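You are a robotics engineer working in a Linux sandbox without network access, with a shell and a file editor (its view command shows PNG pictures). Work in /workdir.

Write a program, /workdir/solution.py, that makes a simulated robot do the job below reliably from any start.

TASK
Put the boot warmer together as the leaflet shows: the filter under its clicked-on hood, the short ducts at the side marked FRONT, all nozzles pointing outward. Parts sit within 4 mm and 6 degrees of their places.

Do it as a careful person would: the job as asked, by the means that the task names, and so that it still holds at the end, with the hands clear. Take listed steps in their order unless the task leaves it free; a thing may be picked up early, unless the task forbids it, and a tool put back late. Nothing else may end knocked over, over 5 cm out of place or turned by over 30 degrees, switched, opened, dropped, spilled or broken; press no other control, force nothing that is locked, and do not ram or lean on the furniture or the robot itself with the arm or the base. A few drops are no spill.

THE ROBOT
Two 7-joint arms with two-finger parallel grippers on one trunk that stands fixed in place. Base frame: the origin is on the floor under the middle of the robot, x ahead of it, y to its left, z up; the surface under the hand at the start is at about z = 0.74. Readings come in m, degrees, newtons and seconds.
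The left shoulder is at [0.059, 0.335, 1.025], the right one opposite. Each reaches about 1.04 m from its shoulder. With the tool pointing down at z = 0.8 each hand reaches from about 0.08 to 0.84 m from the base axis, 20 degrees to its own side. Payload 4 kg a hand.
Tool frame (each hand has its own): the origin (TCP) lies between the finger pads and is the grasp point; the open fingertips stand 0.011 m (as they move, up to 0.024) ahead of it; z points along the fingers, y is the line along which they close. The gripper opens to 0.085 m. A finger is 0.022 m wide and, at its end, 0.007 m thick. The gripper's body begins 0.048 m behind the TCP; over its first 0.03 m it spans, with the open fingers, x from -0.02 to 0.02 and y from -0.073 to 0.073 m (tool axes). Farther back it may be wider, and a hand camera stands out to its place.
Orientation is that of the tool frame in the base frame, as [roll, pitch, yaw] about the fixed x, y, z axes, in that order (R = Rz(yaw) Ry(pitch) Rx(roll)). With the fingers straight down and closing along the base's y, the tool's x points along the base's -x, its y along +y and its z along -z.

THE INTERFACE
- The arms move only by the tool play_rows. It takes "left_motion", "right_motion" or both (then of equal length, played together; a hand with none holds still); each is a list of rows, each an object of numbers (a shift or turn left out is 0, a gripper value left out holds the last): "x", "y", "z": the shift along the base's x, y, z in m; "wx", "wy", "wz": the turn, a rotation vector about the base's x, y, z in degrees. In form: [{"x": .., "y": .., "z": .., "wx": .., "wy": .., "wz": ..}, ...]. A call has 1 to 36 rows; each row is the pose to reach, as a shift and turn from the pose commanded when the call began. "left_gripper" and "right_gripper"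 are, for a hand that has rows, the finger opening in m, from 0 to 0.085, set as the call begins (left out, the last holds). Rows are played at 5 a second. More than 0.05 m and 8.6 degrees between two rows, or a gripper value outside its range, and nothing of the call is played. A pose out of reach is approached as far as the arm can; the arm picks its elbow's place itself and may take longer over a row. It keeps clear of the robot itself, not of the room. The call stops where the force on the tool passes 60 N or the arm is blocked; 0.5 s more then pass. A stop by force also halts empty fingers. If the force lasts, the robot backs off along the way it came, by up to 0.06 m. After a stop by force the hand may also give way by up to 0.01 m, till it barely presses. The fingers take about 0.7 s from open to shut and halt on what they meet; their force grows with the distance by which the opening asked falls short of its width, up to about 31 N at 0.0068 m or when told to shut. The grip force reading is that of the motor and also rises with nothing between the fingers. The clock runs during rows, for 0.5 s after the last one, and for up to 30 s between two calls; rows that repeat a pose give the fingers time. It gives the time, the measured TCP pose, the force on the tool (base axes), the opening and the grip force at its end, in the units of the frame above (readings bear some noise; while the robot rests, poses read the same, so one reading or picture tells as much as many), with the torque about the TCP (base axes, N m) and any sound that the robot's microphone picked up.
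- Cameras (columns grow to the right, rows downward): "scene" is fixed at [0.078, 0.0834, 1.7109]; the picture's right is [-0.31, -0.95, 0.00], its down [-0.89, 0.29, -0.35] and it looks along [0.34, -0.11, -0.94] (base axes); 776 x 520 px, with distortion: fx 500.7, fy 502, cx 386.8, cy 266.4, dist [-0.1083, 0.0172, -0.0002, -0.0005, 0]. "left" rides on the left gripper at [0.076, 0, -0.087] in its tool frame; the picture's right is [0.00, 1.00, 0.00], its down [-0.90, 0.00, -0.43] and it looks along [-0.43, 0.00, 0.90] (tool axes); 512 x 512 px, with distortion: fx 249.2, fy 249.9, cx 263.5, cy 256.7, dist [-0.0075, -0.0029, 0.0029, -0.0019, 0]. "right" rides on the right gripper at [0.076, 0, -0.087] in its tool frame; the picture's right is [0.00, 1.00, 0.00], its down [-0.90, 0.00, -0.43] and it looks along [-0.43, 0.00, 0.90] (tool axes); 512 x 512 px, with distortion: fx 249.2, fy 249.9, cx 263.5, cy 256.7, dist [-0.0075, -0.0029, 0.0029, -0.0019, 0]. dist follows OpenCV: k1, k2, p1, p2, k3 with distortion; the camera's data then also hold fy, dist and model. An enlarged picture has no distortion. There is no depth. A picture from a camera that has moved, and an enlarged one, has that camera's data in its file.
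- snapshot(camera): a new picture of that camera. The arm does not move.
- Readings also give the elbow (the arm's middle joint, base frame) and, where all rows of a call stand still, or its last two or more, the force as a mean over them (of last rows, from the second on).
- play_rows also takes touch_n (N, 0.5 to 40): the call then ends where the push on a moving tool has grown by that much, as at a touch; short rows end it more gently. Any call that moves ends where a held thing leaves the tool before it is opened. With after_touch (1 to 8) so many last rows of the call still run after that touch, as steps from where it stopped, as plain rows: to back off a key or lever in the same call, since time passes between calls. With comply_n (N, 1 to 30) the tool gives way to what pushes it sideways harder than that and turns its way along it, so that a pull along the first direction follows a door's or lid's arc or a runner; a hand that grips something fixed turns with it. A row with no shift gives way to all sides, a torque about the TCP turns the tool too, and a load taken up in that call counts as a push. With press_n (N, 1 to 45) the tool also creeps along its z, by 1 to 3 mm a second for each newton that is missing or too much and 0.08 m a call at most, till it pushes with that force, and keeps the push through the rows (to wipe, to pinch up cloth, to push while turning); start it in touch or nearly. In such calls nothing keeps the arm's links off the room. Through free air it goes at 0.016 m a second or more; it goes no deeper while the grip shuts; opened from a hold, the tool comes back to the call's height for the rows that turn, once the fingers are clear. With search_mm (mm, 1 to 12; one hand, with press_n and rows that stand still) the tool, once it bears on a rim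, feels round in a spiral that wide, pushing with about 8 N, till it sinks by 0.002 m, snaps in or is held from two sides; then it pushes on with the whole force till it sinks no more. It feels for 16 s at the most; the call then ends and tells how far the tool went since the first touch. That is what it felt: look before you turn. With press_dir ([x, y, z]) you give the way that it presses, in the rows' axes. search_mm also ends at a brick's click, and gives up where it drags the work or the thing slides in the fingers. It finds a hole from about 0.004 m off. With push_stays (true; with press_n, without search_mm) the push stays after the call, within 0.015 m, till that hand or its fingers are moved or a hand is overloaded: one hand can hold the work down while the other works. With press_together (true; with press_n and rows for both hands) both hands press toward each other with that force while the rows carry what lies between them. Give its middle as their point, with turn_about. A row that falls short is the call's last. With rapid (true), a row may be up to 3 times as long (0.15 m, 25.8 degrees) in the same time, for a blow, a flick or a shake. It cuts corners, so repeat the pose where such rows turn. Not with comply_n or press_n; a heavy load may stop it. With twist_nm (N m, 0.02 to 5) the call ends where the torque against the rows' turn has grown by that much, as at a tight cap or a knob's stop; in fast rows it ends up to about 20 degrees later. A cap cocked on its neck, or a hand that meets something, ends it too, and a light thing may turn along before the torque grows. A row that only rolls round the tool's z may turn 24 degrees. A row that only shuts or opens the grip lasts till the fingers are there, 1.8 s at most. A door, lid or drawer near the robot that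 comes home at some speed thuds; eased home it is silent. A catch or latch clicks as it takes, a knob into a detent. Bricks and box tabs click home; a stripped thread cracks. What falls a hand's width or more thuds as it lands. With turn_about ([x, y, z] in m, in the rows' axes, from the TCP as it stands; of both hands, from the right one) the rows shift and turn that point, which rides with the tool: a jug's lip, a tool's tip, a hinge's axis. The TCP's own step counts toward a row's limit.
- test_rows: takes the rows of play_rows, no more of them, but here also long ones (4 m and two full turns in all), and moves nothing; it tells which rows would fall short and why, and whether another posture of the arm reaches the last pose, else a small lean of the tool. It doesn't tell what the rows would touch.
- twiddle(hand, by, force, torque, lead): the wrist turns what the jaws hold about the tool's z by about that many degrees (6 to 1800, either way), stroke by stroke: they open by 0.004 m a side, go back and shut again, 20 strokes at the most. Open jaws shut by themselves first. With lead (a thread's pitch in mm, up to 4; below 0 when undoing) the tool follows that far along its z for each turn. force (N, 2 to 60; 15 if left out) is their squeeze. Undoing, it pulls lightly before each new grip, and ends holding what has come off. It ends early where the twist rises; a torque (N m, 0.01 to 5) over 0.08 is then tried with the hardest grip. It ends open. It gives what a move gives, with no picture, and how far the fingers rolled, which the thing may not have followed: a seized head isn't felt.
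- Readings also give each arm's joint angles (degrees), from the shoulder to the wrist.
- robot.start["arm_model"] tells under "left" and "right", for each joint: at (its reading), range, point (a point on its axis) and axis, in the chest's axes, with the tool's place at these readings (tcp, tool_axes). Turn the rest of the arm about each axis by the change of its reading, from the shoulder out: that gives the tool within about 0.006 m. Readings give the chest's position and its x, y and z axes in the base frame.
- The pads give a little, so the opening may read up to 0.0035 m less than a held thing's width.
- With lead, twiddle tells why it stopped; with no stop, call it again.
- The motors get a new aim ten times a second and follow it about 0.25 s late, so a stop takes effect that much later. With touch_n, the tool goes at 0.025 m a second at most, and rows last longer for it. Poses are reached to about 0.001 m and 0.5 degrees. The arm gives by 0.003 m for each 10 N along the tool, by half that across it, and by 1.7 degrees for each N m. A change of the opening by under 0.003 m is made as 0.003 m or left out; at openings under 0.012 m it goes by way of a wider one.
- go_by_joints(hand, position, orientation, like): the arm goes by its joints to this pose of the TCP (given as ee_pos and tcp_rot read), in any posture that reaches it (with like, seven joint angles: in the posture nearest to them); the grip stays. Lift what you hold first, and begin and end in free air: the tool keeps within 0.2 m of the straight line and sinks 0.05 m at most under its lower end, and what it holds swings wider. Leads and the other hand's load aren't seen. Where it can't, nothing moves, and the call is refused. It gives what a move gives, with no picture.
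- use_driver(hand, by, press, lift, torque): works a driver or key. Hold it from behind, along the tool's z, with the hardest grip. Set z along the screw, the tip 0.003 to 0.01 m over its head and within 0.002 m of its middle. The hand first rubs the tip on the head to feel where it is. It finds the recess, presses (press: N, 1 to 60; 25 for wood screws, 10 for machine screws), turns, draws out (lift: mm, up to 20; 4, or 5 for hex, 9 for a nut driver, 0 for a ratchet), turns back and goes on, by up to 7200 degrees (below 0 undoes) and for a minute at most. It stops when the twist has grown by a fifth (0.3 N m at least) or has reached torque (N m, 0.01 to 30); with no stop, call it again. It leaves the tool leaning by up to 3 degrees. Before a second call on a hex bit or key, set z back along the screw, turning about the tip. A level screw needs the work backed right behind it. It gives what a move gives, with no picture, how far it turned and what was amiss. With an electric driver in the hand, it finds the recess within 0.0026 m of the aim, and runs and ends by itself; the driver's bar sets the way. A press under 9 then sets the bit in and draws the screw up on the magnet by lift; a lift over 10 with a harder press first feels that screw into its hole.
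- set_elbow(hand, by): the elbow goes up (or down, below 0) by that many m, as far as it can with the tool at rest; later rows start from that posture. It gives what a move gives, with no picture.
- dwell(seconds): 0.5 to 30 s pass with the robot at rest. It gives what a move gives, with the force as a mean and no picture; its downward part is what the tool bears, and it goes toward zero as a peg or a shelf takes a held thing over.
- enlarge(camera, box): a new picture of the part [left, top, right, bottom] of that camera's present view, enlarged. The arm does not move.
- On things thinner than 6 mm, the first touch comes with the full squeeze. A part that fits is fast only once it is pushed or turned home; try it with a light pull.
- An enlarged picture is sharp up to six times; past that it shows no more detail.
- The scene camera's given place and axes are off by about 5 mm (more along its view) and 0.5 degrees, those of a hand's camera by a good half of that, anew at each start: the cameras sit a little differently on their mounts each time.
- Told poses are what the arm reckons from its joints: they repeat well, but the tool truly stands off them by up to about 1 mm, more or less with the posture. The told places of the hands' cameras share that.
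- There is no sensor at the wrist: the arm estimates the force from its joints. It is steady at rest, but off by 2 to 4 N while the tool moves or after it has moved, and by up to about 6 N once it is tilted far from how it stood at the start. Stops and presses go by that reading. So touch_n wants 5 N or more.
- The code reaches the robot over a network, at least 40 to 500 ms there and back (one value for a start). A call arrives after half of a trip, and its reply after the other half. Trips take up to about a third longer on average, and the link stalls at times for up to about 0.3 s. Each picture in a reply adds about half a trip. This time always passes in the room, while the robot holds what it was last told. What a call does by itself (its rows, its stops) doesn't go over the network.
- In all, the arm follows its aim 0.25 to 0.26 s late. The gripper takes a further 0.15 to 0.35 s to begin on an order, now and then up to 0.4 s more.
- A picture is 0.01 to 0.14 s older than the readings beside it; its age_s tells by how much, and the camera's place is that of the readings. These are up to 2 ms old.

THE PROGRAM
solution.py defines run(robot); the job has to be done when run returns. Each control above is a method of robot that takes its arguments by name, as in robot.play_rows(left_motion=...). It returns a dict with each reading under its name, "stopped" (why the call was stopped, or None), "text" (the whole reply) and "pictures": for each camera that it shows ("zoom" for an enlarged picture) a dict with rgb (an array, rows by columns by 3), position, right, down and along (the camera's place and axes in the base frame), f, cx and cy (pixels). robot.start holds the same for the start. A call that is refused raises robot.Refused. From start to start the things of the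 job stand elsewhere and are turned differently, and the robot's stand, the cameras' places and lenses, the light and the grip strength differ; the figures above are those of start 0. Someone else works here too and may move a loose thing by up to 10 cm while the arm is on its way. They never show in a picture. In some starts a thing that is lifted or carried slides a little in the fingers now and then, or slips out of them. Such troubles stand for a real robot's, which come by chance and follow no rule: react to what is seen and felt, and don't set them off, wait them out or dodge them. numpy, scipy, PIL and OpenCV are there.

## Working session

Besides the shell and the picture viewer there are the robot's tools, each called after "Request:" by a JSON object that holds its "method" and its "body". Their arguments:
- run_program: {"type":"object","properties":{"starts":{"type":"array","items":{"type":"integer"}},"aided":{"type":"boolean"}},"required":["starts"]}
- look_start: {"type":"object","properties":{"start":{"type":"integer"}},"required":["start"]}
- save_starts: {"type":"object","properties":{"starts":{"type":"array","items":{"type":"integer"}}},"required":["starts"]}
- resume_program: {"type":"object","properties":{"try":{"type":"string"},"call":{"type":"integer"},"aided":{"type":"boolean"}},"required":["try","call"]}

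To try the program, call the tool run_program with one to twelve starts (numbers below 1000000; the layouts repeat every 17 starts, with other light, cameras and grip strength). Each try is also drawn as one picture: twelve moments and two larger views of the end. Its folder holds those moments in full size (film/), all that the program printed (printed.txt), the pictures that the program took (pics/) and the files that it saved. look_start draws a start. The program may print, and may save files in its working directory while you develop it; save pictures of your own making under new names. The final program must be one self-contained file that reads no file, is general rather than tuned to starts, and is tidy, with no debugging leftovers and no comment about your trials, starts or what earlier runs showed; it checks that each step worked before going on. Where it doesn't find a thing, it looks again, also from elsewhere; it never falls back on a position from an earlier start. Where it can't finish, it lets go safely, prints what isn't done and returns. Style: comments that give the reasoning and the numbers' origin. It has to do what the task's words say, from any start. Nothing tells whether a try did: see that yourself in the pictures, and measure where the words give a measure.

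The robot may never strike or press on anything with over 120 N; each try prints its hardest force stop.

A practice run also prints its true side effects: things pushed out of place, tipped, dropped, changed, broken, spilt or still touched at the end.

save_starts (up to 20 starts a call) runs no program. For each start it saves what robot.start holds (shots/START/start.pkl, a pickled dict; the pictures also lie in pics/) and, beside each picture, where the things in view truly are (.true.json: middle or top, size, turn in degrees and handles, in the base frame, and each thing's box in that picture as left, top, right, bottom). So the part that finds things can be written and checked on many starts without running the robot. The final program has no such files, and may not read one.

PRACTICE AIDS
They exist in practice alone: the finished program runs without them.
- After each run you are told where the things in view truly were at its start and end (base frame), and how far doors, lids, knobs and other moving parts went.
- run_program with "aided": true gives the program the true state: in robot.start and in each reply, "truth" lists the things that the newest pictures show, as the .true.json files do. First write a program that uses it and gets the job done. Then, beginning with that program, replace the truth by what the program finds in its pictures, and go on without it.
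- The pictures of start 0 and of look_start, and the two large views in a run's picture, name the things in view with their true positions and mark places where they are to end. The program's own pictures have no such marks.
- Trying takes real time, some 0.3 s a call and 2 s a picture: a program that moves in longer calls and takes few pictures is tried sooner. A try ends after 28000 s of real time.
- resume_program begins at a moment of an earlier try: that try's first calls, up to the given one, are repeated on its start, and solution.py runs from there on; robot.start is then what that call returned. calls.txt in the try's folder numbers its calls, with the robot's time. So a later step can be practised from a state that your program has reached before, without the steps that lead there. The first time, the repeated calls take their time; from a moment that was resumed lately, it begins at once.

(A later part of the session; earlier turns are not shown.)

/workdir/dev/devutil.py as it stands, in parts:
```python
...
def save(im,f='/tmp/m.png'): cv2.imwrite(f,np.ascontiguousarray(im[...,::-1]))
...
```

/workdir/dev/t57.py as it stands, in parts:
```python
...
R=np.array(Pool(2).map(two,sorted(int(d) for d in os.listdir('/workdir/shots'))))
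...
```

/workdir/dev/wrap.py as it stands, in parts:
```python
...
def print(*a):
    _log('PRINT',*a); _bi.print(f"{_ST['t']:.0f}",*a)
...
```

```bash
cd /workdir && ls runs/042_start7018 runs/041_start7010 && cat > /tmp/chk.py <<'EOF'
import numpy as np
D={
7018:((0.597,0.072,134),[(0.522,0.09,0.84,133),(0.61,-0.003,0.84,134)],[(0.583,0.148,0.813,-46),(0.671,0.055,0.813,134)],[(0.679,0.063,0.874,134),(0.592,0.156,0.874,134),(0.513,0.081,0.929,-47),(0.602,-0.011,0.929,-46)],(0.596,0.073,0.787,134),(0.597,0.072,0.807,-46)),
7019:((0.493,0.019,-98),[(0.543,0.077,0.84,82),(0.526,-0.05,0.84,82)],[(0.46,0.088,0.813,-98),(0.443,-0.039,0.813,-98)],[(0.431,-0.037,0.874,-98),(0.538,-0.052,0.929,82),(0.448,0.09,0.874,-98),(0.555,0.075,0.929,83)],(0.493,0.019,0.787,-97),(0.493,0.019,0.807,-98)),
7020:((0.557,0.121,-85),[(0.605,0.061,0.84,95),(0.594,0.188,0.84,95)],[(0.521,0.054,0.813,-85),(0.51,0.181,0.813,95)],[(0.509,0.053,0.874,-85),(0.617,0.062,0.929,95),(0.498,0.18,0.874,-85),(0.605,0.19,0.929,95)],(0.558,0.122,0.787,-85),(0.557,0.121,0.807,95)),
7021:((0.524,0.057,-173),[(0.465,0.008,0.84,-174),(0.593,0.023,0.84,-173)],[(0.456,0.091,0.813,-173),(0.582,0.106,0.813,7)],[(0.455,0.103,0.874,-173),(0.581,0.118,0.874,-173),(0.594,0.011,0.929,7),(0.467,-0.003,0.929,6)],(0.524,0.056,0.787,7),(0.524,0.057,0.807,-173)),
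7022:((0.467,0.01,-88),[(0.507,0.075,0.84,-88),(0.511,-0.053,0.84,92)],[(0.423,0.072,0.813,-88),(0.427,-0.055,0.813,-89)],[(0.411,0.072,0.874,-88),(0.519,0.076,0.929,92),(0.415,-0.056,0.874,-89),(0.523,-0.052,0.929,91)],(0.467,0.01,0.787,-88),(0.467,0.01,0.807,91)),
7023:((0.528,0.06,-99),[(0.579,0.117,0.84,-98),(0.56,-0.01,0.84,-99)],[(0.496,0.13,0.813,-99),(0.477,0.003,0.813,-99)],[(0.591,0.115,0.929,82),(0.572,-0.012,0.929,81),(0.466,0.004,0.874,-99),(0.484,0.131,0.874,-98)],(0.529,0.06,0.787,-98),(0.528,0.06,0.807,82)),
7024:((0.555,0.026,-96),[(0.603,0.085,0.84,-96),(0.59,-0.043,0.84,-96)],[(0.52,0.094,0.813,85),(0.506,-0.034,0.813,-97)],[(0.508,0.095,0.874,-95),(0.494,-0.032,0.874,-97),(0.615,0.084,0.929,84),(0.602,-0.044,0.929,84)],(0.555,0.026,0.787,84),(0.555,0.026,0.807,84)),
7025:((0.548,-0.091,95),[(0.513,-0.159,0.84,-84),(0.501,-0.031,0.84,-85)],[(0.596,-0.151,0.813,-85),(0.584,-0.023,0.813,95)],[(0.501,-0.16,0.929,-84),(0.596,-0.022,0.874,95),(0.489,-0.032,0.929,-86),(0.608,-0.15,0.874,95)],(0.549,-0.091,0.787,-85),(0.548,-0.091,0.807,-84)),
}
for s,(b,L,S,N,F,H) in D.items():
    a=np.radians(b[2]); R=np.array([[np.cos(a),np.sin(a)],[-np.sin(a),np.cos(a)]])
    loc=lambda p:(R@(np.array(p[:2])-b[:2])*1000).round(0)
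    w=lambda d,m:(d+m/2)%m-m/2
    print(s,'long',[(tuple(loc(p)),w(p[3]-b[2],180)) for p in L],'short',[(tuple(loc(p)),w(p[3]-b[2],180)) for p in S])
    print('    noz',[(tuple(loc(p)),p[2],w(p[3]-b[2]-(180 if p[2]>.9 else 0),360)) for p in N],'F',loc(F),w(F[3]-b[2],180),'H',loc(H),w(H[3]-b[2],180))
EOF
python3 /tmp/chk.py | sed 's/np.float64//g'; cat runs/041_start7010/printed.txt; grep -il "thud" runs/04[12]_start70*/calls.txt; grep -c -i "click" runs/04[12]_start70*/calls.txt; head -5 runs/042_start7018/calls.txt | cut -c1-300
```

```text
runs/041_start7010:
calls.txt
film
film.png
pics
printed.txt
solution.py

runs/042_start7018:
calls.txt
film
film.png
pics
printed.txt
solution.py
7018 long [(((65.0), (41.0)), -1.0), (((-63.0), (43.0)), 0.0)] short [(((64.0), (-43.0)), 0.0), (((-64.0), (-41.0)), 0.0)]
    noz [(((-63.0), (-53.0)), 0.874, 0.0), (((64.0), (-55.0)), 0.874, 0.0), (((65.0), (54.0)), 0.929, -1.0), (((-63.0), (54.0)), 0.929, 0.0)] F [1. 0.] 0.0 H [0. 0.] 0.0
7019 long [(((-64.0), (41.0)), 0.0), (((64.0), (42.0)), 0.0)] short [(((-64.0), (-42.0)), 0.0), (((64.0), (-41.0)), 0.0)]
    noz [(((64.0), (-54.0)), 0.874, 0.0), (((64.0), (54.0)), 0.929, 0.0), (((-64.0), (-54.0)), 0.874, 0.0), (((-64.0), (54.0)), 0.929, 1.0)] F [0. 0.] 1.0 H [0. 0.] 0.0
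7020 long [(((64.0), (43.0)), 0.0), (((-64.0), (43.0)), 0.0)] short [(((64.0), (-42.0)), 0.0), (((-64.0), (-42.0)), 0.0)]
    noz [(((64.0), (-54.0)), 0.874, 0.0), (((64.0), (55.0)), 0.929, 0.0), (((-64.0), (-54.0)), 0.874, 0.0), (((-65.0), (54.0)), 0.929, 0.0)] F [-1.  1.] 0.0 H [0. 0.] 0.0
7021 long [(((65.0), (41.0)), -1.0), (((-64.0), (42.0)), 0.0)] short [(((63.0), (-42.0)), 0.0), (((-64.0), (-42.0)), 0.0)]
    noz [(((63.0), (-54.0)), 0.874, 0.0), (((-64.0), (-54.0)), 0.874, 0.0), (((-64.0), (54.0)), 0.929, 0.0), (((64.0), (53.0)), 0.929, -1.0)] F [0. 1.] 0.0 H [0. 0.] 0.0
7022 long [(((-64.0), (42.0)), 0.0), (((64.0), (42.0)), 0.0)] short [(((-63.0), (-42.0)), 0.0), (((64.0), (-42.0)), -1.0)]
    noz [(((-64.0), (-54.0)), 0.874, 0.0), (((-64.0), (54.0)), 0.929, 0.0), (((64.0), (-54.0)), 0.874, -1.0), (((64.0), (54.0)), 0.929, -1.0)] F [0. 0.] 0.0 H [0. 0.] -1.0
7023 long [(((-64.0), (41.0)), 1.0), (((64.0), (43.0)), 0.0)] short [(((-64.0), (-43.0)), 0.0), (((64.0), (-41.0)), 0.0)]
    noz [(((-64.0), (54.0)), 0.929, 1.0), (((64.0), (55.0)), 0.929, 0.0), (((65.0), (-52.0)), 0.874, 0.0), (((-63.0), (-55.0)), 0.874, 1.0)] F [-0.  1.] 1.0 H [0. 0.] 1.0
7024 long [(((-64.0), (42.0)), 0.0), (((65.0), (42.0)), 0.0)] short [(((-64.0), (-42.0)), 1.0), (((65.0), (-42.0)), -1.0)]
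    noz [(((-64.0), (-54.0)), 0.874, 1.0), (((64.0), (-55.0)), 0.874, -1.0), (((-64.0), (54.0)), 0.929, 0.0), (((65.0), (54.0)), 0.929, 0.0)] F [0. 0.] 0.0 H [0. 0.] 0.0
7025 long [(((-65.0), (41.0)), 1.0), (((64.0), (42.0)), 0.0)] short [(((-64.0), (-43.0)), 0.0), (((65.0), (-42.0)), 0.0)]
    noz [(((-65.0), (53.0)), 0.929, 1.0), (((65.0), (-54.0)), 0.874, 0.0), (((64.0), (54.0)), 0.929, -1.0), (((-64.0), (-55.0)), 0.874, 0.0)] F [-0. -1.] 0.0 H [0. 0.] 1.0
The boot warmer is put together.
runs/041_start7009/calls.txt:0
runs/041_start7010/calls.txt:0
runs/041_start7011/calls.txt:0
runs/041_start7012/calls.txt:0
runs/041_start7013/calls.txt:0
runs/041_start7014/calls.txt:0
runs/041_start7015/calls.txt:0
runs/041_start7016/calls.txt:0
runs/041_start7017/calls.txt:0
runs/042_start7018/calls.txt:0
runs/042_start7019/calls.txt:0
runs/042_start7020/calls.txt:0
runs/042_start7021/calls.txt:0
runs/042_start7022/calls.txt:0
runs/042_start7023/calls.txt:0
runs/042_start7024/calls.txt:0
runs/042_start7025/calls.txt:0
1 0.1 s enlarge
2 0.4 s enlarge
3 0.7 s enlarge
4 1.1 s enlarge
5 3.6 s play_rows
```

View /workdir/runs/042_start7018/film.png

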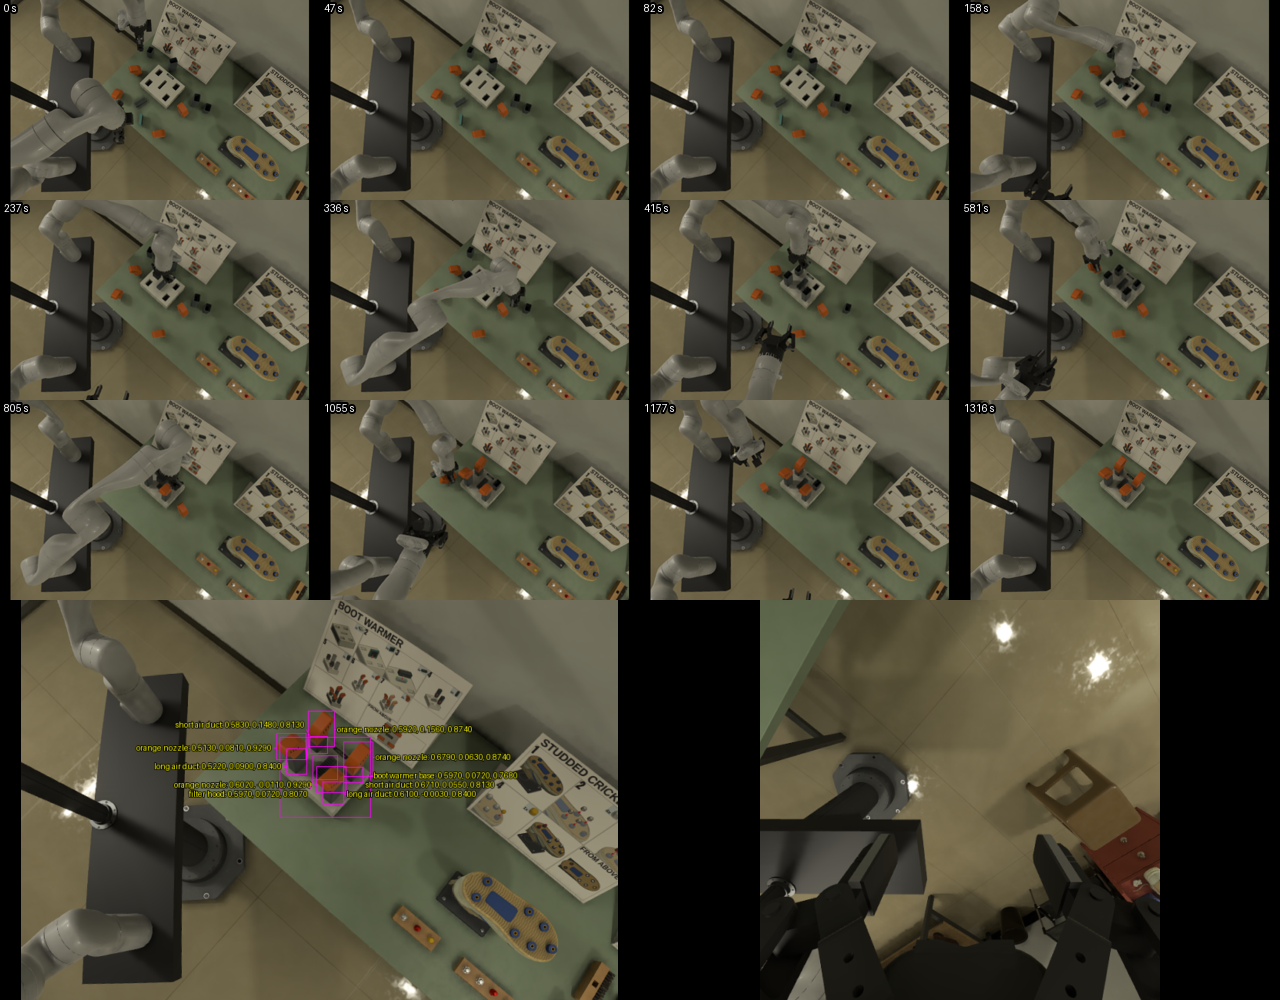

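View /workdir/runs/041_start7010/film.png

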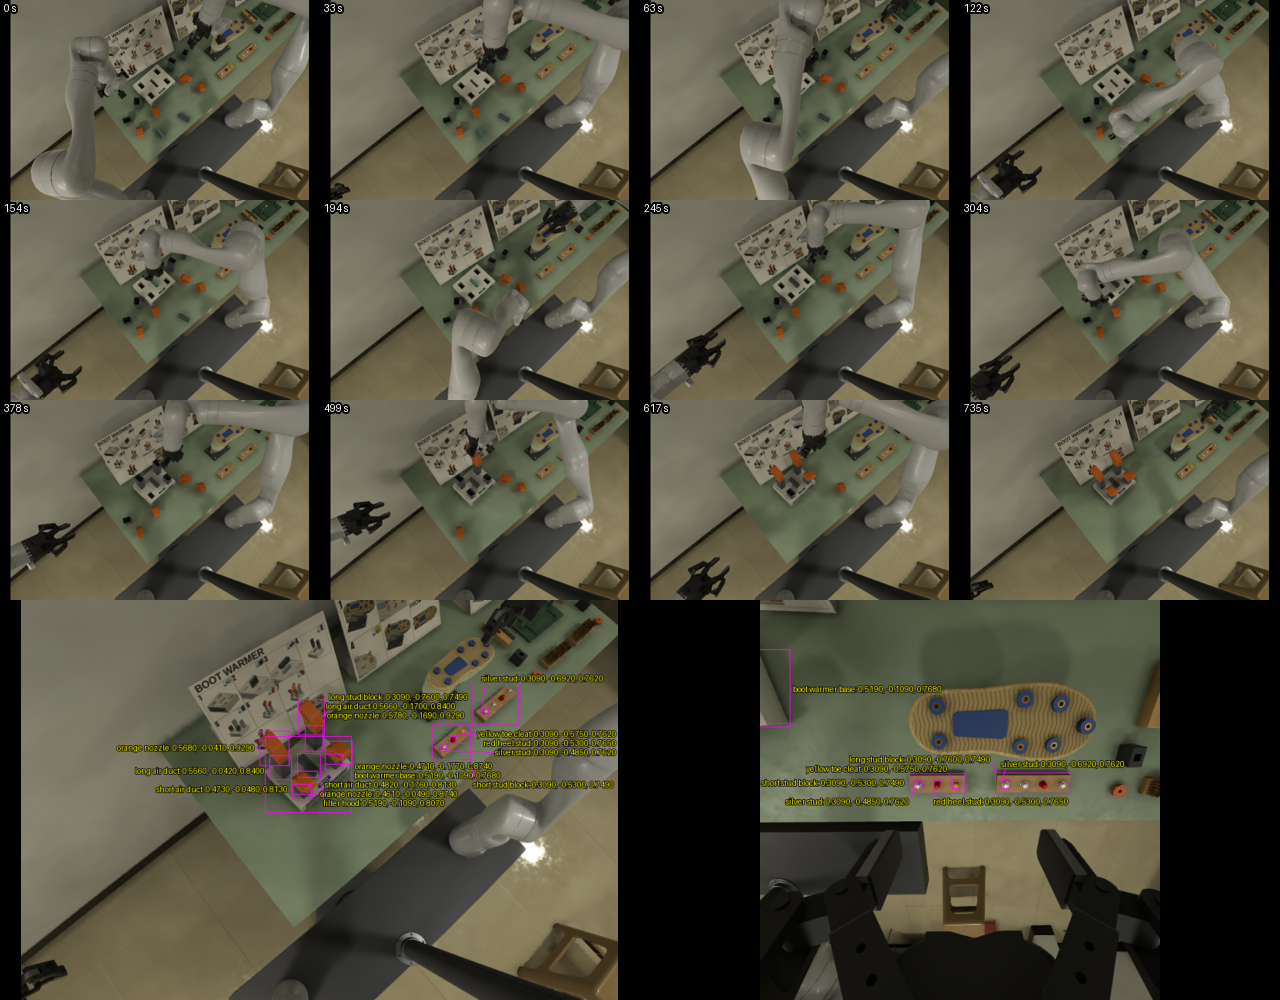

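```bash
cd /workdir && ls runs/041_start7010/film && python3 - <<'EOF'
from PIL import Image
import glob
fs=sorted(glob.glob('/workdir/runs/041_start7010/film/*'))
fs=[f for f in fs if f.endswith(('.png','.jpg'))]
print([(f.split('/')[-1],Image.open(f).size) for f in fs])
sc=[f for f in fs if Image.open(f).size[0]>Image.open(f).size[1]]
out=Image.new('RGB',(1500,500))
for k,i in enumerate((3,5,6)):
    im=Image.open(sc[i]).convert('RGB'); s=im.size[0]/776
    out.paste(im.crop([int(v*s) for v in (300,160,430,290)]).resize((500,500),Image.LANCZOS),(500*k,0))
out.save('/tmp/f7010.png')
EOF
grep -h "" runs/04[12]_start70*/printed.txt | sort | uniq -c; grep -l slipped runs/04[12]_start70*/printed.txt
cmp solution.py runs/042_start7025/solution.py && echo same; grep -n -i -E "open\(|pickle|truth|\bstart [0-9]|trial|debug|imwrite|\.save\(" solution.py | head
```

```text
00_0s.png
01_33s.png
02_63s.png
03_122s.png
04_154s.png
05_194s.png
06_245s.png
07_304s.png
08_378s.png
09_499s.png
10_617s.png
11_735s.png
[('00_0s.png', (640, 400)), ('01_33s.png', (640, 400)), ('02_63s.png', (640, 400)), ('03_122s.png', (640, 400)), ('04_154s.png', (640, 400)), ('05_194s.png', (640, 400)), ('06_245s.png', (640, 400)), ('07_304s.png', (640, 400)), ('08_378s.png', (640, 400)), ('09_499s.png', (640, 400)), ('10_617s.png', (640, 400)), ('11_735s.png', (640, 400))]
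      1 Looking again: the hood slipped out of the fingers.
      1 Looking again: the long duct slipped out of the fingers.
      3 Looking again: the nozzle slipped out of the fingers.
      1 Looking again: the views of the base do not agree.
     17 The boot warmer is put together.
runs/041_start7013/printed.txt
runs/041_start7015/printed.txt
runs/042_start7018/printed.txt
runs/042_start7020/printed.txt
same
```

View /tmp/f7010.png

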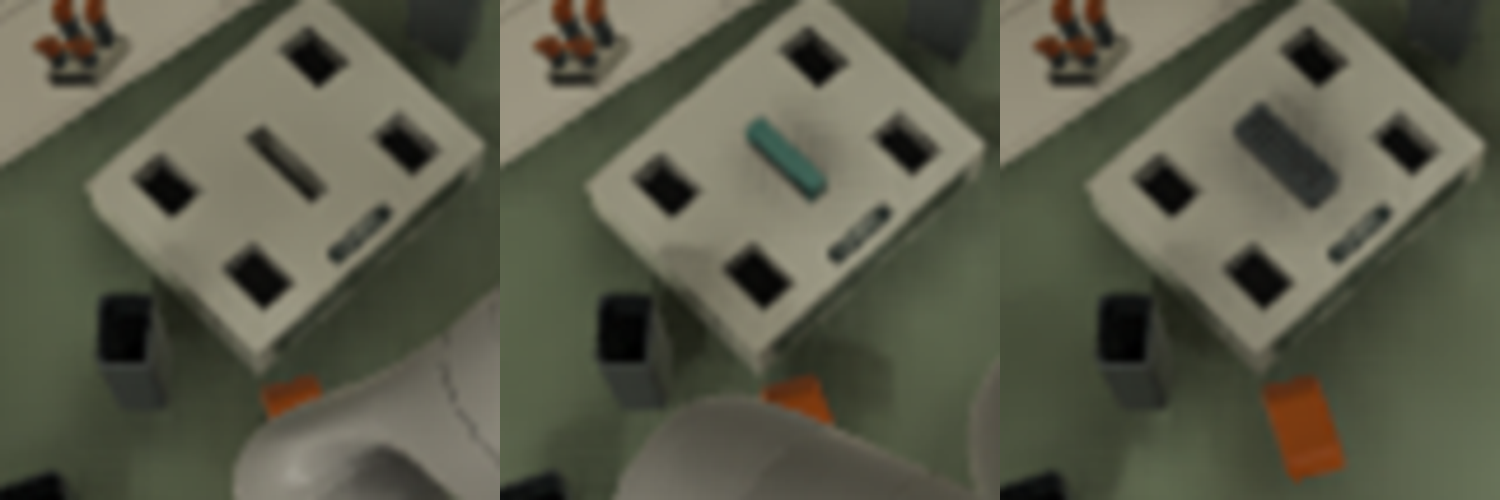

